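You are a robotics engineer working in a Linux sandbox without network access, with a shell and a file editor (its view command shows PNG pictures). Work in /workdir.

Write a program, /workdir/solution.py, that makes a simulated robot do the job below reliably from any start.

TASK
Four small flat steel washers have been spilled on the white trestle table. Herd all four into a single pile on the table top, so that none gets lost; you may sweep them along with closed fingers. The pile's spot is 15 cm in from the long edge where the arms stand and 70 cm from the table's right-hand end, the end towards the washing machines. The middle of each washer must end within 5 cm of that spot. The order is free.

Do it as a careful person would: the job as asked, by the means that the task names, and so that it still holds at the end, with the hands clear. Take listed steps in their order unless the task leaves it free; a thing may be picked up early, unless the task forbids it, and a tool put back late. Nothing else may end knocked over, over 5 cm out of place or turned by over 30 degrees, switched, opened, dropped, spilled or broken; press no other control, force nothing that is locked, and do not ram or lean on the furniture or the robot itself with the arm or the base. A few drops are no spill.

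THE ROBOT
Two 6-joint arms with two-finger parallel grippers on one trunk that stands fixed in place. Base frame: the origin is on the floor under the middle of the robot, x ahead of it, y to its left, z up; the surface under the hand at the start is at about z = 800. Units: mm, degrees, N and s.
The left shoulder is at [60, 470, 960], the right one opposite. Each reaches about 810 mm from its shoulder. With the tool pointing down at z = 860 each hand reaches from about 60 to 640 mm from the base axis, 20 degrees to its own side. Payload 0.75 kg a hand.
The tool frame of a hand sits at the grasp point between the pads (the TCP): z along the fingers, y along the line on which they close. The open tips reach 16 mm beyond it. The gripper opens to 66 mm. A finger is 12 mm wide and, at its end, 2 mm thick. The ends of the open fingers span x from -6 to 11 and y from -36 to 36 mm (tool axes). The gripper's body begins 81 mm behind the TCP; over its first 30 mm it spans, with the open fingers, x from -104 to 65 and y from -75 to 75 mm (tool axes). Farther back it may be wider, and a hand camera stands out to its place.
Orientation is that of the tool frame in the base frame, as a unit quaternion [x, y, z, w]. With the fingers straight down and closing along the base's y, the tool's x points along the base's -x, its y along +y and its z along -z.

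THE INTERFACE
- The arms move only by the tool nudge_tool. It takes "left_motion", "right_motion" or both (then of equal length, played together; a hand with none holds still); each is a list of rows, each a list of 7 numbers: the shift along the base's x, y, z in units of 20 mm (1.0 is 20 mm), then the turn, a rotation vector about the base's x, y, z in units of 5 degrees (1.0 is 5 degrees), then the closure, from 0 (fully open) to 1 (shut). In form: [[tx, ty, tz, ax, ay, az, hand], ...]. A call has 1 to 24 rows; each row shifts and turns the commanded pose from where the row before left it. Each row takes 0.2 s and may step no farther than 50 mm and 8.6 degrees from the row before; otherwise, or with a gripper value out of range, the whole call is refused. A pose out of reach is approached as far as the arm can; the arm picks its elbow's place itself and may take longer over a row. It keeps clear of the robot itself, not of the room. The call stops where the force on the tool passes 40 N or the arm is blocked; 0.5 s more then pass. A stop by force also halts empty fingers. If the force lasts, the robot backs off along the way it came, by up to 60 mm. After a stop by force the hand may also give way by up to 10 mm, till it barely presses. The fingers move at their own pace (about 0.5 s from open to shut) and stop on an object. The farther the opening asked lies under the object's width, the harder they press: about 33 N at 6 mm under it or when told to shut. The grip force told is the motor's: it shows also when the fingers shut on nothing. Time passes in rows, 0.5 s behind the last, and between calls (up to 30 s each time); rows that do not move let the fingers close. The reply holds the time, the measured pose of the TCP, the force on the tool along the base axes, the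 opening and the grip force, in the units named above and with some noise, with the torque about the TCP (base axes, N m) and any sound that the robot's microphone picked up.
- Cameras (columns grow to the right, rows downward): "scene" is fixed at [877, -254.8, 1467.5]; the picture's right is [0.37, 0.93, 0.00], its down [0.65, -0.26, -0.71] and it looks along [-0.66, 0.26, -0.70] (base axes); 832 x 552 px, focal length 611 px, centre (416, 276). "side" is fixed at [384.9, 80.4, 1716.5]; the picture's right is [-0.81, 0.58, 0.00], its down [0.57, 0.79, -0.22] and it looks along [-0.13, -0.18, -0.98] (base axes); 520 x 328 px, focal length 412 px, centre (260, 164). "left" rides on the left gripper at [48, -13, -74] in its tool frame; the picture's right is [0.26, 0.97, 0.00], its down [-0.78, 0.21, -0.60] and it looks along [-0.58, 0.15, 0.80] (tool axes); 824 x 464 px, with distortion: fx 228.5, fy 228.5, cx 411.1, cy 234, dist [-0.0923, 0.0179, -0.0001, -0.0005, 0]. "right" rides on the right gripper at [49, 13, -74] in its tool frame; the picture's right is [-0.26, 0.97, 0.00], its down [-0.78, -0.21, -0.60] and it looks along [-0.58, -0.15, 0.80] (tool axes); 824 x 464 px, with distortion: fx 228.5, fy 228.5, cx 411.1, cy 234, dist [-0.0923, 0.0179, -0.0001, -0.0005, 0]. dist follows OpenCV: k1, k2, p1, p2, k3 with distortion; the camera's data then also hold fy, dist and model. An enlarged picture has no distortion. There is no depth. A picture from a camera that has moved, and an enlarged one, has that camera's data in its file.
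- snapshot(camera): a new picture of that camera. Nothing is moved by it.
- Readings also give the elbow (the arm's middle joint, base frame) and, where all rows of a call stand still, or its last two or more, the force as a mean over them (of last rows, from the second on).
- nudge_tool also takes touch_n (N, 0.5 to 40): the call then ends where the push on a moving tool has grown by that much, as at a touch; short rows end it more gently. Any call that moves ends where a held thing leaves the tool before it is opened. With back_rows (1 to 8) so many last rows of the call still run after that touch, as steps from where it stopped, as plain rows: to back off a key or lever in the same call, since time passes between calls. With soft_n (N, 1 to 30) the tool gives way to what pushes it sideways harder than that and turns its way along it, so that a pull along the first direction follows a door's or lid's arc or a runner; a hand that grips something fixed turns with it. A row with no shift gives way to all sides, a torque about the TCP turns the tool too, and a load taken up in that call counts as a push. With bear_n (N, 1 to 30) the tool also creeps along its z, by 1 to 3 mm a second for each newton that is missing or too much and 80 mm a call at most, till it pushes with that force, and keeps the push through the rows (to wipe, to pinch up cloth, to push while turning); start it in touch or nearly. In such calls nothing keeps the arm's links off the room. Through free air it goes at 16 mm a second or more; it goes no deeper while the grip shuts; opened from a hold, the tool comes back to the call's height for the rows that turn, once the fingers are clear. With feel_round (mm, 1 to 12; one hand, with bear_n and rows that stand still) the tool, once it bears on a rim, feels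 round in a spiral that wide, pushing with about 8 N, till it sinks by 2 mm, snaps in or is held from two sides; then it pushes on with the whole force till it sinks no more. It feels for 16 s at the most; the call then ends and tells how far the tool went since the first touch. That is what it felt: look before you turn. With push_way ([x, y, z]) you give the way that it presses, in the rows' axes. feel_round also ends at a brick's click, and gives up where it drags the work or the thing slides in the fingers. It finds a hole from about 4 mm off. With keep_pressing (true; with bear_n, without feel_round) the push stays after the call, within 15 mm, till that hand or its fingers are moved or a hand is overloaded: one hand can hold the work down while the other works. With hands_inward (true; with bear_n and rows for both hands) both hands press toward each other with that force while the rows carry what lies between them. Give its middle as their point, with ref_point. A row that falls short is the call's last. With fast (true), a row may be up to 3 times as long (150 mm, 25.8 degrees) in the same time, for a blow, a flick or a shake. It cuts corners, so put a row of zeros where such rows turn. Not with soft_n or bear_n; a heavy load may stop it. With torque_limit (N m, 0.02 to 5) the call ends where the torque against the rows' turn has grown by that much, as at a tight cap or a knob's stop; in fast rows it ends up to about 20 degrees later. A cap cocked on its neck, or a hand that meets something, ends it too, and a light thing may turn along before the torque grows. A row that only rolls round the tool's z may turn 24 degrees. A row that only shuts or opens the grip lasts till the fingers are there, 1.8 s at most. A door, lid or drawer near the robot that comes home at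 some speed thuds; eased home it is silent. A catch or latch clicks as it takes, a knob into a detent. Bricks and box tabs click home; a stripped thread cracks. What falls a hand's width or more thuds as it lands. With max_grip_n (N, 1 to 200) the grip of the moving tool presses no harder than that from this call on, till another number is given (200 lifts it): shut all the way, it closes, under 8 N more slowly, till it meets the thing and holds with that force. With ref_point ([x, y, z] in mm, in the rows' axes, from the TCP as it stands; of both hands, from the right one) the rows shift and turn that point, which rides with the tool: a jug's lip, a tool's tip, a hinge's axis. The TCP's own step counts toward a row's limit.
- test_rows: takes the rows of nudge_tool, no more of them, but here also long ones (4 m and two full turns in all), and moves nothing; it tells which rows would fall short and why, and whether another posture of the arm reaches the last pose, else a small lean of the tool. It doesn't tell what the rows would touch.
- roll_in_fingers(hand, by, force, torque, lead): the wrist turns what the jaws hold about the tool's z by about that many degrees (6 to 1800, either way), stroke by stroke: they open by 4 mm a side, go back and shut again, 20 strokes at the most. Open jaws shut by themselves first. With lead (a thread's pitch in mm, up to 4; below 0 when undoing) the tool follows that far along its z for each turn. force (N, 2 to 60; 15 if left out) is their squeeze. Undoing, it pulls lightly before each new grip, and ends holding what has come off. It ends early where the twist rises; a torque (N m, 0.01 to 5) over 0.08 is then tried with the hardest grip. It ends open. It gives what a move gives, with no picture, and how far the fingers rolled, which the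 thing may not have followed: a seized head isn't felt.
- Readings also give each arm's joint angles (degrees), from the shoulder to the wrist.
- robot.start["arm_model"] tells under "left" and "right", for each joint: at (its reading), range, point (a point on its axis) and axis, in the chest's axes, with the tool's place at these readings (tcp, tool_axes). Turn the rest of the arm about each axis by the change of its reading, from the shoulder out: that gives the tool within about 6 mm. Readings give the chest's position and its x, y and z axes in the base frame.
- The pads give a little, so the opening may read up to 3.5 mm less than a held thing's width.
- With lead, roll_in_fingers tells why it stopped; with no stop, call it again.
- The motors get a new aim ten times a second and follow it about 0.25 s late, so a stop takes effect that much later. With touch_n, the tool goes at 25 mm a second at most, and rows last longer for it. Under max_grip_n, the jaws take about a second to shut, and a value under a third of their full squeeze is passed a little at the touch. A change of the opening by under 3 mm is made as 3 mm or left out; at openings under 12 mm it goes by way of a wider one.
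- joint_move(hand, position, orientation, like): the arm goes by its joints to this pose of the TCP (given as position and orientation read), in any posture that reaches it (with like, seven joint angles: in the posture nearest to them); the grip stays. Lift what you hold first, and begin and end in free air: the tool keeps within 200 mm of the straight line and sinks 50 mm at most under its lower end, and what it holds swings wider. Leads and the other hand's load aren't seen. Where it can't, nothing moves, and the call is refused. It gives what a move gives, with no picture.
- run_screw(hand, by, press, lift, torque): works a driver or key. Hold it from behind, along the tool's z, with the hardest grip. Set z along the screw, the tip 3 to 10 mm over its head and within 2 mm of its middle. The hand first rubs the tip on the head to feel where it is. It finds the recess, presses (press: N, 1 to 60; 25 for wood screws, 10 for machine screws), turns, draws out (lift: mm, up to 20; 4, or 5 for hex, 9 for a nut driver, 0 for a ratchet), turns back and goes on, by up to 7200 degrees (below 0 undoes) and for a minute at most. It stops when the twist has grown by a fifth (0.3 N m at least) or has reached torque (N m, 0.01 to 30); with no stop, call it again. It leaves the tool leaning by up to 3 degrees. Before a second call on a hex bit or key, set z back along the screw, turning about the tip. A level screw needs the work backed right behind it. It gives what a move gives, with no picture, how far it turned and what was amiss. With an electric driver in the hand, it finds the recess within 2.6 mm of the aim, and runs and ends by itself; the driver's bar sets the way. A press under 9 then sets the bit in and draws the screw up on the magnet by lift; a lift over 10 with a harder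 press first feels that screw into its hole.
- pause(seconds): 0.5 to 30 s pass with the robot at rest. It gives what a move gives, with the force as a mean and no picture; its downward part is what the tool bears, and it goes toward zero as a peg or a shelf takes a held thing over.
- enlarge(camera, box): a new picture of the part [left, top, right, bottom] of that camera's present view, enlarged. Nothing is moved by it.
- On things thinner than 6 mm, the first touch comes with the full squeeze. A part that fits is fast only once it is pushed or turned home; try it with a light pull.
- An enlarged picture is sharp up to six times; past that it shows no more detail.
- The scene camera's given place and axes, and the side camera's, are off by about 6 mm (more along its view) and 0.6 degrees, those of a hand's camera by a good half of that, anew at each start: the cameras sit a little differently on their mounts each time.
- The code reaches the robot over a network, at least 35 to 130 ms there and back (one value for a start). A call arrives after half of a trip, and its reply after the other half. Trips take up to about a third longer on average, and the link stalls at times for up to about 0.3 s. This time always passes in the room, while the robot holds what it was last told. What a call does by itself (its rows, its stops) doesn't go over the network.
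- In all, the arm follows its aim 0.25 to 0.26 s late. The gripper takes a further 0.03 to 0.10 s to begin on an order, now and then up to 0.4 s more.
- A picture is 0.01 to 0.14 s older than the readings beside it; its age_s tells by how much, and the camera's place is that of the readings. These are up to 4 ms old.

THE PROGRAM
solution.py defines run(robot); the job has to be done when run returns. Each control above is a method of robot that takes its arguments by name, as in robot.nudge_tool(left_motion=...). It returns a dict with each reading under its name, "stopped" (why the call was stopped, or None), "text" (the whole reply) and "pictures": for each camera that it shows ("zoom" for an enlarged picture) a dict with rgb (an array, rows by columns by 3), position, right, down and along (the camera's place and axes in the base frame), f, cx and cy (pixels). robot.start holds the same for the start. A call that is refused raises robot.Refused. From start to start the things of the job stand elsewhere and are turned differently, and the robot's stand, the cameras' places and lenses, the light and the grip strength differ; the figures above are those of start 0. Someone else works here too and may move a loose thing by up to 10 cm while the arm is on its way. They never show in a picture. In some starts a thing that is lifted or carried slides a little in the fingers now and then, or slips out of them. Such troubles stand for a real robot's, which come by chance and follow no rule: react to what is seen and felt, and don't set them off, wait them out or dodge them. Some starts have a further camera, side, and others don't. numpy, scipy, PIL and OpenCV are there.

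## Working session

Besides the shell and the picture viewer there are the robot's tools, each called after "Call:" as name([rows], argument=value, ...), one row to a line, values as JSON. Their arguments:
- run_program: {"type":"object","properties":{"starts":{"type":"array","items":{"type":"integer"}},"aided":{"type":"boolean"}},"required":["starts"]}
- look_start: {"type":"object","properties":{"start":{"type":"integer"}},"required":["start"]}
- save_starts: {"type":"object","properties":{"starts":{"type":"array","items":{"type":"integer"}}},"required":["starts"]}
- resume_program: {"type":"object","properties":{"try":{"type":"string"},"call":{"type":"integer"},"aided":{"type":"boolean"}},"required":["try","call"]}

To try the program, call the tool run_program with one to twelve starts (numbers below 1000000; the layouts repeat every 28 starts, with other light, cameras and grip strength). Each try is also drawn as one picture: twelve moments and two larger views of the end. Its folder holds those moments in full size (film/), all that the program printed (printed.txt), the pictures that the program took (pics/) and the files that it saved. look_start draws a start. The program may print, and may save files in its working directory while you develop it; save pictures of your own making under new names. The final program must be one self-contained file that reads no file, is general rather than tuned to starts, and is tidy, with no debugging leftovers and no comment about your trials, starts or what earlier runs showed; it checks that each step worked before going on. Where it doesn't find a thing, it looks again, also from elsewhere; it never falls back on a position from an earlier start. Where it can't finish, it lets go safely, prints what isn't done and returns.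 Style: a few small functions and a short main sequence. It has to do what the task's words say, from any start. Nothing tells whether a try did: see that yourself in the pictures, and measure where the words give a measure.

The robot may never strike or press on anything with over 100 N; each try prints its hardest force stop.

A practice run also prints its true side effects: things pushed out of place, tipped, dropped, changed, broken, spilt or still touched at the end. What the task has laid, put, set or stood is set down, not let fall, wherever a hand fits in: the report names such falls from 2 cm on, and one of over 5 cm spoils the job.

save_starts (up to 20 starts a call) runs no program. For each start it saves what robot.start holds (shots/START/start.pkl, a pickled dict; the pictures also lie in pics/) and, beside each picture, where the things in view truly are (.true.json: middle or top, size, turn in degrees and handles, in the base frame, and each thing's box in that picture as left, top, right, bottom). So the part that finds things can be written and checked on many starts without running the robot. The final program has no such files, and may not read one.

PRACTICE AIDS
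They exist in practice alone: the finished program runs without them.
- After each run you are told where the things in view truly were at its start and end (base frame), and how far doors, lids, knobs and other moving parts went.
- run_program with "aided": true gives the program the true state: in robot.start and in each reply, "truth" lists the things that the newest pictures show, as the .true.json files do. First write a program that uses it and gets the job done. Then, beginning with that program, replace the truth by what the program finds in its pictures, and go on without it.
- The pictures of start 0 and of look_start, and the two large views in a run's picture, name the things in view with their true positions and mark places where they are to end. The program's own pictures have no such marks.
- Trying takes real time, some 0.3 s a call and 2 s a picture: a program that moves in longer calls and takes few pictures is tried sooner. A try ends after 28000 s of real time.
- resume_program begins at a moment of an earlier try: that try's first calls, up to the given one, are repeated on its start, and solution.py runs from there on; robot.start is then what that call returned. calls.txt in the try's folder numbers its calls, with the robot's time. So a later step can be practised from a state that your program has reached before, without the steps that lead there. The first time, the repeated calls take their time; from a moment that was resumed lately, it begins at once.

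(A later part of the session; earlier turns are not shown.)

Call:
run_program(starts=[420,421,422,426,427,428,431,432,437,438,439,443])

```text
start 420: the program ran to its end; ended at 265 s after 218 calls; force stops 0; side effects: none; picture: runs/023_start420/film.png
truly, at the start (base frame, mm): fender washer middle [289.0, 69.0, 801.0], turned 135.0 degrees; trestle table top [600.0, -75.0, 800.0], turned -90.0 degrees; fender washer middle [360.0, -226.0, 801.0], turned -63.0 degrees; fender washer middle [589.0, -60.0, 801.0], turned -133.0 degrees; fender washer middle [445.0, 106.0, 801.0], turned -36.0 degrees; oak sill middle [501.0, 350.0, 808.0], turned -90.0 degrees; wax tin middle [631.0, 50.0, 814.0], turned -90.0 degrees; magazine catch middle [574.0, -343.0, 830.0], slid to -0.0 (shut 0.0, open 4.0); radio tuning knob middle [333.0, -483.0, 856.0], turned to 0.0 degrees (shut 0.0, open 270.0); nailer magazine middle [642.0, -343.0, 842.0], slid to 0.1 (shut 0.0, open 70.0); radio volume knob middle [331.0, -529.0, 856.0], turned to 0.0 degrees (shut 0.0, open 270.0); primed baseboard middle [661.0, 350.0, 808.0], turned -90.0 degrees
truly, at the end (base frame, mm): fender washer middle [337.0, -72.0, 801.0], turned 139.0 degrees; trestle table top [600.0, -75.0, 800.0], turned -90.0 degrees; fender washer middle [366.0, -100.0, 801.0], turned -58.0 degrees; fender washer middle [331.0, -95.0, 801.0], turned -134.0 degrees; fender washer middle [358.0, -75.0, 801.0], turned -44.0 degrees; radio tuning knob middle [333.0, -483.0, 856.0], turned to 0.0 degrees (shut 0.0, open 270.0); radio middle [278.0, -580.0, 896.0], turned 88.0 degrees; oak sill middle [501.0, 350.0, 808.0], turned -90.0 degrees; magazine catch middle [574.0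, -343.0, 830.0], slid to -0.0 (shut 0.0, open 4.0); nailer magazine middle [642.0, -343.0, 842.0], slid to 0.1 (shut 0.0, open 70.0); primed baseboard middle [661.0, 350.0, 808.0], turned -90.0 degrees
truly, parts that move: magazine catch slides from 0 (shut) to 4 (open) mm: -0 at the start, -0 to -0 on the way, -0 at the end; radio tuning knob turns from 0 (shut) to 270 (open) degrees: 0 at the start, 0 to 0 on the way, 0 at the end; nailer magazine slides from 0 (shut) to 70 (open) mm: 0.1 at the start, 0.1 to 0.1 on the way, 0.1 at the end; radio volume knob turns from 0 (shut) to 270 (open) degrees: 0 at the start, 0 to 0 on the way, 0 at the end; nailer nose slides from 0 (shut) to 6 (open) mm: -0 at the start, -0 to -0 on the way, -0 at the end; nailer trigger slides from 0 (shut) to 6 (open) mm: -0 at the start, -0 to -0 on the way, -0 at the end; compressor fan turns from 0 (shut) to 360 (open) degrees: 0 at the start, 0 to 0 on the way, 0 at the end
herd: no washer is seen near [ 355. -225.]
Done: all four washers lie in the pile.

start 421: the program ran to its end; ended at 227 s after 174 calls; force stops 0; side effects: none; picture: runs/023_start421/film.png
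truly, at the start (base frame, mm): fender washer middle [268.0, 32.0, 801.0], turned 86.0 degrees; trestle table top [600.0, -25.0, 800.0], turned -90.0 degrees; fender washer middle [236.0, -157.0, 801.0], turned -162.0 degrees; fender washer middle [533.0, 13.0, 801.0], turned 106.0 degrees; fender washer middle [314.0, 137.0, 801.0], turned -171.0 degrees; wax tin middle [566.0, 100.0, 814.0], turned -90.0 degrees; oak sill middle [436.0, 400.0, 808.0], turned -90.0 degrees; radio tuning knob middle [333.0, -433.0, 856.0], turned to 0.0 degrees (shut 0.0, open 270.0); primed baseboard middle [596.0, 400.0, 808.0], turned -90.0 degrees; magazine catch middle [574.0, -293.0, 830.0], slid to -0.0 (shut 0.0, open 4.0); door casing piece middle [681.0, -12.0, 807.0], turned -86.0 degrees
truly, at the end (base frame, mm): fender washer middle [331.0, -54.0, 801.0], turned 86.0 degrees; trestle table top [600.0, -25.0, 800.0], turned -90.0 degrees; fender washer middle [358.0, -60.0, 801.0], turned -158.0 degrees; fender washer middle [354.0, -28.0, 801.0], turned 109.0 degrees; fender washer middle [329.0, -33.0, 801.0], turned -172.0 degrees; radio tuning knob middle [333.0, -433.0, 856.0], turned to 0.0 degrees (shut 0.0, open 270.0); radio middle [278.0, -530.0, 896.0], turned 88.0 degrees; oak sill middle [436.0, 400.0, 808.0], turned -90.0 degrees; primed baseboard middle [596.0, 400.0, 808.0], turned -90.0 degrees; nailer magazine middle [642.0, -293.0, 842.0], slid to 0.1 (shut 0.0, open 70.0)
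truly, parts that move: radio tuning knob turns from 0 (shut) to 270 (open) degrees: 0 at the start, 0 to 0 on the way, 0 at the end; magazine catch slides from 0 (shut) to 4 (open) mm: -0 at the start, -0 to -0 on the way, -0 at the end; nailer magazine slides from 0 (shut) to 70 (open) mm: 0.1 at the start, 0.1 to 0.1 on the way, 0.1 at the end; nailer nose slides from 0 (shut) to 6 (open) mm: -0 at the start, -0 to -0 on the way, -0 at the end; radio volume knob turns from 0 (shut) to 270 (open) degrees: 0 at the start, 0 to 0 on the way, 0 at the end; nailer trigger slides from 0 (shut) to 6 (open) mm: -0 at the start, -0 to -0 on the way, -0 at the end; compressor fan turns from 0 (shut) to 360 (open) degrees: 0 at the start, 0 to 0 on the way, 0 at the end
Done: all four washers lie in the pile.

start 422: the program ran to its end; ended at 270 s after 220 calls; force stops 0; side effects: none; picture: runs/023_start422/film.png
truly, at the start (base frame, mm): fender washer middle [304.0, 151.0, 801.0], turned -112.0 degrees; trestle table top [600.0, 25.0, 800.0], turned -90.0 degrees; fender washer middle [348.0, -108.0, 801.0], turned -57.0 degrees; fender washer middle [547.0, 114.0, 801.0], turned -73.0 degrees; fender washer middle [431.0, 171.0, 801.0], turned -46.0 degrees; radio tuning knob middle [333.0, -383.0, 856.0], turned to 0.0 degrees (shut 0.0, open 270.0); magazine catch middle [574.0, -243.0, 830.0], slid to -0.0 (shut 0.0, open 4.0); radio volume knob middle [331.0, -429.0, 856.0], turned to 0.0 degrees (shut 0.0, open 270.0); nailer magazine middle [642.0, -243.0, 842.0], slid to 0.1 (shut 0.0, open 70.0); radio middle [278.0, -480.0, 896.0], turned 88.0 degrees; wax tin middle [627.0, 150.0, 814.0], turned -90.0 degrees; oak sill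 middle [497.0, 450.0, 808.0], turned -90.0 degrees
truly, at the end (base frame, mm): fender washer middle [343.0, 10.0, 801.0], turned -119.0 degrees; trestle table top [600.0, 25.0, 800.0], turned -90.0 degrees; fender washer middle [359.0, -26.0, 801.0], turned -47.0 degrees; fender washer middle [329.0, -11.0, 801.0], turned -75.0 degrees; fender washer middle [362.0, 1.0, 801.0], turned -44.0 degrees; radio middle [278.0, -480.0, 896.0], turned 88.0 degrees; radio tuning knob middle [333.0, -383.0, 856.0], turned to 0.0 degrees (shut 0.0, open 270.0); radio volume knob middle [331.0, -429.0, 856.0], turned to 0.0 degrees (shut 0.0, open 270.0); oak sill middle [497.0, 450.0, 808.0], turned -90.0 degrees; magazine catch middle [574.0, -243.0, 830.0], slid to -0.0 (shut 0.0, open 4.0); nailer magazine middle [642.0, -243.0, 842.0], slid to 0.1 (shut 0.0, open 70.0)
truly, parts that move: radio tuning knob turns from 0 (shut) to 270 (open) degrees: 0 at the start, 0 to 0 on the way, 0 at the end; magazine catch slides from 0 (shut) to 4 (open) mm: -0 at the start, -0 to -0 on the way, -0 at the end; radio volume knob turns from 0 (shut) to 270 (open) degrees: 0 at the start, 0 to 0 on the way, 0 at the end; nailer magazine slides from 0 (shut) to 70 (open) mm: 0.1 at the start, 0.1 to 0.1 on the way, 0.1 at the end; nailer trigger slides from 0 (shut) to 6 (open) mm: -0 at the start, -0 to -0 on the way, -0 at the end; nailer nose slides from 0 (shut) to 6 (open) mm: -0 at the start, -0 to -0 on the way, -0 at the end; compressor fan turns from 0 (shut) to 360 (open) degrees: 0 at the start, 0 to 0 on the way, 0 at the end
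Done: all four washers lie in the pile.

start 426: the program ran to its end; ended at 214 s after 176 calls; force stops 0; side effects: none; picture: runs/023_start426/film.png
truly, at the start (base frame, mm): fender washer middle [265.0, 110.0, 801.0], turned 179.0 degrees; trestle table top [600.0, 25.0, 800.0], turned -90.0 degrees; fender washer middle [311.0, -142.0, 801.0], turned -126.0 degrees; fender washer middle [449.0, 19.0, 801.0], turned 115.0 degrees; fender washer middle [427.0, 152.0, 801.0], turned -34.0 degrees; wax tin middle [536.0, 150.0, 814.0], turned -90.0 degrees; oak sill middle [406.0, 450.0, 808.0], turned -90.0 degrees; door casing piece middle [651.0, 38.0, 807.0], turned -86.0 degrees; primed baseboard middle [566.0, 450.0, 808.0], turned -90.0 degrees; radio tuning knob middle [333.0, -383.0, 856.0], turned to 0.0 degrees (shut 0.0, open 270.0); magazine catch middle [574.0, -243.0, 830.0], slid to -0.0 (shut 0.0, open 4.0); radio volume knob middle [331.0, -429.0, 856.0], turned to 0.0 degrees (shut 0.0, open 270.0)
truly, at the end (base frame, mm): fender washer middle [335.0, -4.0, 801.0], turned -173.0 degrees; trestle table top [600.0, 25.0, 800.0], turned -90.0 degrees; fender washer middle [339.0, 22.0, 801.0], turned -126.0 degrees; fender washer middle [368.0, 22.0, 801.0], turned 106.0 degrees; fender washer middle [357.0, 0.0, 801.0], turned -34.0 degrees; radio middle [278.0, -480.0, 896.0], turned 88.0 degrees; radio tuning knob middle [333.0, -383.0, 856.0], turned to 0.0 degrees (shut 0.0, open 270.0); radio volume knob middle [331.0, -429.0, 856.0], turned to 0.0 degrees (shut 0.0, open 270.0); oak sill middle [406.0, 450.0, 808.0], turned -90.0 degrees; primed baseboard middle [566.0, 450.0, 808.0], turned -90.0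 degrees; magazine catch middle [574.0, -243.0, 830.0], slid to -0.0 (shut 0.0, open 4.0); wax tin middle [536.0, 150.0, 814.0], turned -90.0 degrees; nailer magazine middle [642.0, -243.0, 842.0], slid to 0.1 (shut 0.0, open 70.0)
truly, parts that move: radio tuning knob turns from 0 (shut) to 270 (open) degrees: 0 at the start, 0 to 0 on the way, 0 at the end; magazine catch slides from 0 (shut) to 4 (open) mm: -0 at the start, -0 to -0 on the way, -0 at the end; radio volume knob turns from 0 (shut) to 270 (open) degrees: 0 at the start, 0 to 0 on the way, 0 at the end; nailer magazine slides from 0 (shut) to 70 (open) mm: 0.1 at the start, 0.1 to 0.1 on the way, 0.1 at the end; nailer trigger slides from 0 (shut) to 6 (open) mm: -0 at the start, -0 to -0 on the way, -0 at the end; nailer nose slides from 0 (shut) to 6 (open) mm: -0 at the start, -0 to -0 on the way, -0 at the end; compressor fan turns from 0 (shut) to 360 (open) degrees: 0 at the start, 0 to 0 on the way, 0 at the end
Done: all four washers lie in the pile.

start 427: the program ran to its end; ended at 304 s after 236 calls; force stops 0; side effects: none; picture: runs/023_start427/film.png
truly, at the start (base frame, mm): fender washer middle [260.0, 124.0, 801.0], turned -26.0 degrees; trestle table top [600.0, -25.0, 800.0], turned -90.0 degrees; fender washer middle [305.0, -249.0, 801.0], turned 165.0 degrees; fender washer middle [503.0, 102.0, 801.0], turned 155.0 degrees; fender washer middle [393.0, 248.0, 801.0], turned -97.0 degrees; wax tin middle [600.0, 142.0, 814.0], turned -90.0 degrees; magazine catch middle [574.0, -293.0, 830.0], slid to -0.0 (shut 0.0, open 4.0); radio tuning knob middle [333.0, -433.0, 856.0], turned to 0.0 degrees (shut 0.0, open 270.0); nailer magazine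 middle [642.0, -293.0, 842.0], slid to 0.1 (shut 0.0, open 70.0); oak sill middle [470.0, 442.0, 808.0], turned -90.0 degrees; radio volume knob middle [331.0, -479.0, 856.0], turned to 0.0 degrees (shut 0.0, open 270.0); radio middle [278.0, -530.0, 896.0], turned 88.0 degrees
truly, at the end (base frame, mm): fender washer middle [357.0, -55.0, 801.0], turned -26.0 degrees; trestle table top [600.0, -25.0, 800.0], turned -90.0 degrees; fender washer middle [331.0, -80.0, 801.0], turned 160.0 degrees; fender washer middle [360.0, -78.0, 801.0], turned 156.0 degrees; fender washer middle [336.0, -53.0, 801.0], turned -94.0 degrees; radio tuning knob middle [333.0, -433.0, 856.0], turned to 0.0 degrees (shut 0.0, open 270.0); radio volume knob middle [331.0, -479.0, 856.0], turned to 0.0 degrees (shut 0.0, open 270.0); radio middle [278.0, -530.0, 896.0], turned 88.0 degrees; oak sill middle [470.0, 442.0, 808.0], turned -90.0 degrees; magazine catch middle [574.0, -293.0, 830.0], slid to -0.0 (shut 0.0, open 4.0); nailer magazine middle [642.0, -293.0, 842.0], slid to 0.1 (shut 0.0, open 70.0); primed baseboard middle [630.0, 442.0, 808.0], turned -90.0 degrees
truly, parts that move: magazine catch slides from 0 (shut) to 4 (open) mm: -0 at the start, -0 to -0 on the way, -0 at the end; radio tuning knob turns from 0 (shut) to 270 (open) degrees: 0 at the start, 0 to 0 on the way, 0 at the end; nailer magazine slides from 0 (shut) to 70 (open) mm: 0.1 at the start, 0.1 to 0.1 on the way, 0.1 at the end; radio volume knob turns from 0 (shut) to 270 (open) degrees: 0 at the start, 0 to 0 on the way, 0 at the end; nailer nose slides from 0 (shut) to 6 (open) mm: -0 at the start, -0 to -0 on the way, -0 at the end; compressor fan turns from 0 (shut) to 360 (open) degrees: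 0 at the start, 0 to 0 on the way, 0 at the end; nailer trigger slides from 0 (shut) to 6 (open) mm: -0 at the start, -0 to -0 on the way, -0 at the end
herd: no washer is seen near [500. 100.]
Done: all four washers lie in the pile.

start 428: the program ran to its end; ended at 254 s after 203 calls; force stops 0; side effects: none; picture: runs/023_start428/film.png
truly, at the start (base frame, mm): fender washer middle [297.0, 196.0, 801.0], turned 133.0 degrees; trestle table top [600.0, 25.0, 800.0], turned -90.0 degrees; fender washer middle [278.0, -169.0, 801.0], turned 122.0 degrees; fender washer middle [389.0, 112.0, 801.0], turned -82.0 degrees; fender washer middle [329.0, 211.0, 801.0], turned -126.0 degrees; wax tin middle [517.0, 150.0, 814.0], turned -90.0 degrees; oak sill middle [387.0, 450.0, 808.0], turned -90.0 degrees; magazine catch middle [574.0, -243.0, 830.0], slid to -0.0 (shut 0.0, open 4.0); primed baseboard middle [547.0, 450.0, 808.0], turned -90.0 degrees; radio tuning knob middle [333.0, -383.0, 856.0], turned to 0.0 degrees (shut 0.0, open 270.0); door casing piece middle [632.0, 38.0, 807.0], turned -86.0 degrees; nailer magazine middle [642.0, -243.0, 842.0], slid to 0.1 (shut 0.0, open 70.0); radio volume knob middle [331.0, -429.0, 856.0], turned to 0.0 degrees (shut 0.0, open 270.0); radio middle [278.0, -480.0, 896.0], turned 88.0 degrees
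truly, at the end (base frame, mm): fender washer middle [369.0, 18.0, 801.0], turned 135.0 degrees; trestle table top [600.0, 25.0, 800.0], turned -90.0 degrees; fender washer middle [334.0, -7.0, 801.0], turned 126.0 degrees; fender washer middle [363.0, -4.0, 801.0], turned -90.0 degrees; fender washer middle [341.0, 19.0, 801.0], turned -128.0 degrees; radio tuning knob middle [333.0, -383.0, 856.0], turned to 0.0 degrees (shut 0.0, open 270.0); radio middle [278.0, -480.0, 896.0], turned 88.0 degrees; oak sill middle [387.0, 450.0, 808.0], turned -90.0 degrees; primed baseboard middle [547.0, 450.0, 808.0], turned -90.0 degrees; wax tin middle [517.0, 150.0, 814.0], turned -90.0 degrees; nailer magazine middle [642.0, -243.0, 842.0], slid to 0.1 (shut 0.0, open 70.0)
truly, parts that move: magazine catch slides from 0 (shut) to 4 (open) mm: -0 at the start, -0 to -0 on the way, -0 at the end; radio tuning knob turns from 0 (shut) to 270 (open) degrees: 0 at the start, 0 to 0 on the way, 0 at the end; nailer magazine slides from 0 (shut) to 70 (open) mm: 0.1 at the start, 0.1 to 0.1 on the way, 0.1 at the end; radio volume knob turns from 0 (shut) to 270 (open) degrees: 0 at the start, 0 to 0 on the way, 0 at the end; nailer trigger slides from 0 (shut) to 6 (open) mm: -0 at the start, -0 to -0 on the way, -0 at the end; nailer nose slides from 0 (shut) to 6 (open) mm: -0 at the start, -0 to -0 on the way, -0 at the end; compressor fan turns from 0 (shut) to 360 (open) degrees: 0 at the start, 0 to 0 on the way, 0 at the end
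Done: all four washers lie in the pile.

start 431: the program ran to its end; ended at 259 s after 198 calls; force stops 0; side effects: none; picture: runs/023_start431/film.png
truly, at the start (base frame, mm): fender washer middle [276.0, 43.0, 801.0], turned -133.0 degrees; trestle table top [600.0, -25.0, 800.0], turned -90.0 degrees; fender washer middle [270.0, -349.0, 801.0], turned 111.0 degrees; fender washer middle [503.0, 23.0, 801.0], turned 93.0 degrees; fender washer middle [377.0, 162.0, 801.0], turned -81.0 degrees; radio tuning knob middle [333.0, -433.0, 856.0], turned to 0.0 degrees (shut 0.0, open 270.0); magazine catch middle [574.0, -293.0, 830.0], slid to -0.0 (shut 0.0, open 4.0); radio volume knob middle [331.0, -479.0, 856.0], turned to 0.0 degrees (shut 0.0, open 270.0); nailer magazine middle [642.0, -293.0, 842.0], slid to 0.1 (shut 0.0, open 70.0); radio middle [278.0, -530.0, 896.0], turned 88.0 degrees; oak sill middle [470.0, 355.0, 808.0], turned -90.0 degrees; wax tin middle [600.0, 55.0, 814.0], turned -90.0 degrees; brad nailer middle [680.0, -365.0, 830.0], turned -90.0 degrees; nailer trigger middle [700.0, -378.0, 830.0], slid to -0.0 (shut 0.0, open 6.0); nailer nose middle [750.0, -269.0, 830.0], slid to -0.0 (shut 0.0, open 6.0); door casing piece middle [715.0, -57.0, 807.0], turned -86.0 degrees
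truly, at the end (base frame, mm): fender washer middle [326.0, -37.0, 801.0], turned -134.0 degrees; trestle table top [600.0, -25.0, 800.0], turned -90.0 degrees; fender washer middle [326.0, -66.0, 801.0], turned 112.0 degrees; fender washer middle [351.0, -38.0, 801.0], turned 91.0 degrees; fender washer middle [353.0, -63.0, 801.0], turned -81.0 degrees; radio tuning knob middle [333.0, -433.0, 856.0], turned to 0.0 degrees (shut 0.0, open 270.0); radio volume knob middle [331.0, -479.0, 856.0], turned to 0.0 degrees (shut 0.0, open 270.0); radio middle [278.0, -530.0, 896.0], turned 88.0 degrees; oak sill middle [470.0, 355.0, 808.0], turned -90.0 degrees; nailer magazine middle [642.0, -293.0, 842.0], slid to 0.1 (shut 0.0, open 70.0); primed baseboard middle [630.0, 355.0, 808.0], turned -90.0 degrees
truly, parts that move: radio tuning knob turns from 0 (shut) to 270 (open) degrees: 0 at the start, 0 to 0 on the way, 0 at the end; magazine catch slides from 0 (shut) to 4 (open) mm: -0 at the start, -0 to -0 on the way, -0 at the end; radio volume knob turns from 0 (shut) to 270 (open) degrees: 0 at the start, 0 to 0 on the way, 0 at the end; nailer magazine slides from 0 (shut) to 70 (open) mm: 0.1 at the start, 0.1 to 0.1 on the way, 0.1 at the end; nailer trigger slides from 0 (shut) to 6 (open) mm: -0 at the start, -0 to -0 on the way, -0 at the end; nailer nose slides from 0 (shut) to 6 (open) mm: -0 at the start, -0 to -0 on the way, -0 at the end
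Done: all four washers lie in the pile.

start 432: the program ran to its end; ended at 198 s after 161 calls; force stops 0; side effects: none; picture: runs/023_start432/film.png
truly, at the start (base frame, mm): fender washer middle [251.0, 75.0, 801.0], turned -70.0 degrees; trestle table top [600.0, -25.0, 800.0], turned -90.0 degrees; fender washer middle [254.0, -43.0, 801.0], turned 179.0 degrees; fender washer middle [426.0, 29.0, 801.0], turned 174.0 degrees; fender washer middle [291.0, 99.0, 801.0], turned 46.0 degrees; wax tin middle [524.0, 100.0, 814.0], turned -90.0 degrees; radio tuning knob middle [333.0, -433.0, 856.0], turned to 0.0 degrees (shut 0.0, open 270.0); oak sill middle [394.0, 400.0, 808.0], turned -90.0 degrees; magazine catch middle [574.0, -293.0, 830.0], slid to -0.0 (shut 0.0, open 4.0); radio volume knob middle [331.0, -479.0, 856.0], turned to 0.0 degrees (shut 0.0, open 270.0); nailer magazine middle [642.0, -293.0, 842.0], slid to 0.1 (shut 0.0, open 70.0); door casing piece middle [639.0, -12.0, 807.0], turned -86.0 degrees; primed baseboard middle [554.0, 400.0, 808.0], turned -90.0 degrees; radio middle [278.0, -530.0, 896.0], turned 88.0 degrees
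truly, at the end (base frame, mm): fender washer middle [341.0, -63.0, 801.0], turned -71.0 degrees; trestle table top [600.0, -25.0, 800.0], turned -90.0 degrees; fender washer middle [327.0, -38.0, 801.0], turned 178.0 degrees; fender washer middle [358.0, -38.0, 801.0], turned 173.0 degrees; fender washer middle [364.0, -62.0, 801.0], turned 41.0 degrees; radio tuning knob middle [333.0, -433.0, 856.0], turned to 0.0 degrees (shut 0.0, open 270.0); radio volume knob middle [331.0, -479.0, 856.0], turned to 0.0 degrees (shut 0.0, open 270.0); radio middle [278.0, -530.0, 896.0], turned 88.0 degrees; oak sill middle [394.0, 400.0, 808.0], turned -90.0 degrees; primed baseboard middle [554.0, 400.0, 808.0], turned -90.0 degrees; magazine catch middle [574.0, -293.0, 830.0], slid to -0.0 (shut 0.0, open 4.0); nailer magazine middle [642.0, -293.0, 842.0], slid to 0.1 (shut 0.0, open 70.0); wax tin middle [524.0, 100.0, 814.0], turned -90.0 degrees
truly, parts that move: radio tuning knob turns from 0 (shut) to 270 (open) degrees: 0 at the start, 0 to 0 on the way, 0 at the end; magazine catch slides from 0 (shut) to 4 (open) mm: -0 at the start, -0 to -0 on the way, -0 at the end; radio volume knob turns from 0 (shut) to 270 (open) degrees: 0 at the start, 0 to 0 on the way, 0 at the end; nailer magazine slides from 0 (shut) to 70 (open) mm: 0.1 at the start, 0.1 to 0.1 on the way, 0.1 at the end; nailer nose slides from 0 (shut) to 6 (open) mm: -0 at the start, -0 to -0 on the way, -0 at the end; nailer trigger slides from 0 (shut) to 6 (open) mm: -0 at the start, -0 to -0 on the way, -0 at the end; compressor fan turns from 0 (shut) to 360 (open) degrees: 0 at the start, 0 to 0 on the way, 0 at the end
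Done: all four washers lie in the pile.

start 437: the program ran to its end; ended at 246 s after 202 calls; force stops 0; side effects: none; picture: runs/023_start437/film.png
truly, at the start (base frame, mm): fender washer middle [236.0, 76.0, 801.0], turned -35.0 degrees; trestle table top [600.0, -25.0, 800.0], turned -90.0 degrees; fender washer middle [363.0, -227.0, 801.0], turned -119.0 degrees; fender washer middle [487.0, 13.0, 801.0], turned 1.0 degrees; fender washer middle [470.0, 165.0, 801.0], turned -81.0 degrees; radio tuning knob middle [333.0, -433.0, 856.0], turned to 0.0 degrees (shut 0.0, open 270.0); magazine catch middle [574.0, -293.0, 830.0], slid to -0.0 (shut 0.0, open 4.0); radio volume knob middle [331.0, -479.0, 856.0], turned to 0.0 degrees (shut 0.0, open 270.0); wax tin middle [637.0, 100.0, 814.0], turned -90.0 degrees; oak sill middle [507.0, 400.0, 808.0], turned -90.0 degrees; radio middle [278.0, -530.0, 896.0], turned 88.0 degrees; nailer magazine middle [642.0, -293.0, 842.0], slid to 0.1 (shut 0.0, open 70.0)
truly, at the end (base frame, mm): fender washer middle [340.0, -65.0, 801.0], turned -36.0 degrees; trestle table top [600.0, -25.0, 800.0], turned -90.0 degrees; fender washer middle [368.0, -67.0, 801.0], turned -116.0 degrees; fender washer middle [365.0, -38.0, 801.0], turned 13.0 degrees; fender washer middle [340.0, -44.0, 801.0], turned -83.0 degrees; radio tuning knob middle [333.0, -433.0, 856.0], turned to 0.0 degrees (shut 0.0, open 270.0); radio middle [278.0, -530.0, 896.0], turned 88.0 degrees; oak sill middle [507.0, 400.0, 808.0], turned -90.0 degrees; nailer magazine middle [642.0, -293.0, 842.0], slid to 0.1 (shut 0.0, open 70.0)
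truly, parts that move: radio tuning knob turns from 0 (shut) to 270 (open) degrees: 0 at the start, 0 to 0 on the way, 0 at the end; magazine catch slides from 0 (shut) to 4 (open) mm: -0 at the start, -0 to -0 on the way, -0 at the end; radio volume knob turns from 0 (shut) to 270 (open) degrees: 0 at the start, 0 to 0 on the way, 0 at the end; nailer magazine slides from 0 (shut) to 70 (open) mm: 0.1 at the start, 0.1 to 0.1 on the way, 0.1 at the end; nailer trigger slides from 0 (shut) to 6 (open) mm: -0 at the start, -0 to -0 on the way, -0 at the end; nailer nose slides from 0 (shut) to 6 (open) mm: -0 at the start, -0 to -0 on the way, -0 at the end; compressor fan turns from 0 (shut) to 360 (open) degrees: 0 at the start, 0 to 0 on the way, 0 at the end
Done: all four washers lie in the pile.

start 438: the program ran to its end; ended at 233 s after 177 calls; force stops 0; side effects: none; picture: runs/023_start438/film.png
truly, at the start (base frame, mm): fender washer middle [295.0, 83.0, 801.0], turned -101.0 degrees; trestle table top [600.0, -25.0, 800.0], turned -90.0 degrees; fender washer middle [254.0, -216.0, 801.0], turned 130.0 degrees; fender washer middle [393.0, 62.0, 801.0], turned -46.0 degrees; fender washer middle [360.0, 151.0, 801.0], turned 0.0 degrees; wax tin middle [543.0, 100.0, 814.0], turned -90.0 degrees; oak sill middle [413.0, 400.0, 808.0], turned -90.0 degrees; primed baseboard middle [573.0, 400.0, 808.0], turned -90.0 degrees; door casing piece middle [658.0, -12.0, 807.0], turned -86.0 degrees; radio tuning knob middle [333.0, -433.0, 856.0], turned to 0.0 degrees (shut 0.0, open 270.0); magazine catch middle [574.0, -293.0, 830.0], slid to -0.0 (shut 0.0, open 4.0)
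truly, at the end (base frame, mm): fender washer middle [341.0, -32.0, 801.0], turned -102.0 degrees; trestle table top [600.0, -25.0, 800.0], turned -90.0 degrees; fender washer middle [370.0, -56.0, 801.0], turned 134.0 degrees; fender washer middle [364.0, -27.0, 801.0], turned -46.0 degrees; fender washer middle [341.0, -54.0, 801.0], turned 2.0 degrees; radio middle [278.0, -530.0, 896.0], turned 88.0 degrees; oak sill middle [413.0, 400.0, 808.0], turned -90.0 degrees; magazine catch middle [574.0, -293.0, 830.0], slid to -0.0 (shut 0.0, open 4.0); primed baseboard middle [573.0, 400.0, 808.0], turned -90.0 degrees; nailer magazine middle [642.0, -293.0, 842.0], slid to 0.1 (shut 0.0, open 70.0)
truly, parts that move: radio tuning knob turns from 0 (shut) to 270 (open) degrees: 0 at the start, 0 to 0 on the way, 0 at the end; magazine catch slides from 0 (shut) to 4 (open) mm: -0 at the start, -0 to -0 on the way, -0 at the end; nailer magazine slides from 0 (shut) to 70 (open) mm: 0.1 at the start, 0.1 to 0.1 on the way, 0.1 at the end; nailer nose slides from 0 (shut) to 6 (open) mm: -0 at the start, -0 to -0 on the way, -0 at the end; nailer trigger slides from 0 (shut) to 6 (open) mm: -0 at the start, -0 to -0 on the way, -0 at the end; radio volume knob turns from 0 (shut) to 270 (open) degrees: 0 at the start, 0 to 0 on the way, 0 at the end; compressor fan turns from 0 (shut) to 360 (open) degrees: 0 at the start, 0 to 0 on the way, 0 at the end
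Done: all four washers lie in the pile.

start 439: the program ran to its end; ended at 210 s after 177 calls; force stops 0; side effects: none; picture: runs/023_start439/film.png
truly, at the start (base frame, mm): fender washer middle [272.0, 41.0, 801.0], turned -98.0 degrees; trestle table top [600.0, -25.0, 800.0], turned -90.0 degrees; fender washer middle [250.0, -108.0, 801.0], turned 132.0 degrees; fender washer middle [441.0, -10.0, 801.0], turned 18.0 degrees; fender washer middle [347.0, 191.0, 801.0], turned 123.0 degrees; magazine catch middle [574.0, -293.0, 830.0], slid to -0.0 (shut 0.0, open 4.0); oak sill middle [470.0, 370.0, 808.0], turned -90.0 degrees; radio tuning knob middle [333.0, -433.0, 856.0], turned to 0.0 degrees (shut 0.0, open 270.0); nailer magazine middle [642.0, -293.0, 842.0], slid to 0.1 (shut 0.0, open 70.0); radio volume knob middle [331.0, -479.0, 856.0], turned to 0.0 degrees (shut 0.0, open 270.0); wax tin middle [600.0, 70.0, 814.0], turned -90.0 degrees; door casing piece middle [715.0, -42.0, 807.0], turned -86.0 degrees; primed baseboard middle [630.0, 370.0, 808.0], turned -90.0 degrees; radio middle [278.0, -530.0, 896.0], turned 88.0 degrees; nailer nose middle [750.0, -269.0, 830.0], slid to -0.0 (shut 0.0, open 6.0); brad nailer middle [680.0, -365.0, 830.0], turned -90.0 degrees
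truly, at the end (base frame, mm): fender washer middle [364.0, -62.0, 801.0], turned -100.0 degrees; trestle table top [600.0, -25.0, 800.0], turned -90.0 degrees; fender washer middle [338.0, -67.0, 801.0], turned 130.0 degrees; fender washer middle [364.0, -36.0, 801.0], turned 21.0 degrees; fender washer middle [340.0, -39.0, 801.0], turned 124.0 degrees; radio tuning knob middle [333.0, -433.0, 856.0], turned to 0.0 degrees (shut 0.0, open 270.0); radio middle [278.0, -530.0, 896.0], turned 88.0 degrees; oak sill middle [470.0, 370.0, 808.0], turned -90.0 degrees; magazine catch middle [574.0, -293.0, 830.0], slid to -0.0 (shut 0.0, open 4.0); nailer magazine middle [642.0, -293.0, 842.0], slid to 0.1 (shut 0.0, open 70.0); primed baseboard middle [630.0, 370.0, 808.0], turned -90.0 degrees
truly, parts that move: magazine catch slides from 0 (shut) to 4 (open) mm: -0 at the start, -0 to -0 on the way, -0 at the end; radio tuning knob turns from 0 (shut) to 270 (open) degrees: 0 at the start, 0 to 0 on the way, 0 at the end; nailer magazine slides from 0 (shut) to 70 (open) mm: 0.1 at the start, 0.1 to 0.1 on the way, 0.1 at the end; radio volume knob turns from 0 (shut) to 270 (open) degrees: 0 at the start, 0 to 0 on the way, 0 at the end; nailer nose slides from 0 (shut) to 6 (open) mm: -0 at the start, -0 to -0 on the way, -0 at the end; nailer trigger slides from 0 (shut) to 6 (open) mm: -0 at the start, -0 to -0 on the way, -0 at the end; compressor fan turns from 0 (shut) to 360 (open) degrees: 0 at the start, 0 to 0 on the way, 0 at the end
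Done: all four washers lie in the pile.

start 443: the program ran to its end; ended at 317 s after 247 calls; force stops 0; side effects: none; picture: runs/023_start443/film.png
truly, at the start (base frame, mm): fender washer middle [347.0, 148.0, 801.0], turned 30.0 degrees; trestle table top [600.0, -25.0, 800.0], turned -90.0 degrees; fender washer middle [230.0, -130.0, 801.0], turned -58.0 degrees; fender washer middle [566.0, 74.0, 801.0], turned 15.0 degrees; fender washer middle [363.0, 243.0, 801.0], turned -100.0 degrees; wax tin middle [600.0, 158.0, 814.0], turned -90.0 degrees; oak sill middle [470.0, 458.0, 808.0], turned -90.0 degrees; primed baseboard middle [630.0, 458.0, 808.0], turned -90.0 degrees; door casing piece middle [715.0, 46.0, 807.0], turned -86.0 degrees; radio tuning knob middle [333.0, -433.0, 856.0], turned to 0.0 degrees (shut 0.0, open 270.0); magazine catch middle [574.0, -293.0, 830.0], slid to -0.0 (shut 0.0, open 4.0)
truly, at the end (base frame, mm): fender washer middle [338.0, -54.0, 801.0], turned 32.0 degrees; trestle table top [600.0, -25.0, 800.0], turned -90.0 degrees; fender washer middle [342.0, -80.0, 801.0], turned -56.0 degrees; fender washer middle [361.0, -44.0, 801.0], turned 15.0 degrees; fender washer middle [367.0, -70.0, 801.0], turned -100.0 degrees; radio tuning knob middle [333.0, -433.0, 856.0], turned to 0.0 degrees (shut 0.0, open 270.0); radio volume knob middle [331.0, -479.0, 856.0], turned to 0.0 degrees (shut 0.0, open 270.0); radio middle [278.0, -530.0, 896.0], turned 88.0 degrees; oak sill middle [470.0, 458.0, 808.0], turned -90.0 degrees; magazine catch middle [574.0, -293.0, 830.0], slid to -0.0 (shut 0.0, open 4.0); nailer magazine middle [642.0, -293.0, 842.0], slid to 0.1 (shut 0.0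, open 70.0); primed baseboard middle [630.0, 458.0, 808.0], turned -90.0 degrees
truly, parts that move: radio tuning knob turns from 0 (shut) to 270 (open) degrees: 0 at the start, 0 to 0 on the way, 0 at the end; magazine catch slides from 0 (shut) to 4 (open) mm: -0 at the start, -0 to -0 on the way, -0 at the end; radio volume knob turns from 0 (shut) to 270 (open) degrees: 0 at the start, 0 to 0 on the way, 0 at the end; nailer magazine slides from 0 (shut) to 70 (open) mm: 0.1 at the start, 0.1 to 0.1 on the way, 0.1 at the end; nailer trigger slides from 0 (shut) to 6 (open) mm: -0 at the start, -0 to -0 on the way, -0 at the end; nailer nose slides from 0 (shut) to 6 (open) mm: -0 at the start, -0 to -0 on the way, -0 at the end; compressor fan turns from 0 (shut) to 360 (open) degrees: 0 at the start, 0 to 0 on the way, 0 at the end
herd: no washer is seen near [354. 255.]
Done: all four washers lie in the pile.
```

```bash
cd /workdir && md5sum solution.py dev/sol.py && python3 -m py_compile solution.py && echo compiled && wc -l solution.py && grep -nE "open\(|truth|imwrite|imread|pickle|np\.load|np\.save" solution.py || echo "no file access or truth use"
```

```text
c8b23cb1e98362abc13017aa7615c9b1  solution.py
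c8b23cb1e98362abc13017aa7615c9b1  dev/sol.py
compiled
520 solution.py
no file access or truth use
```

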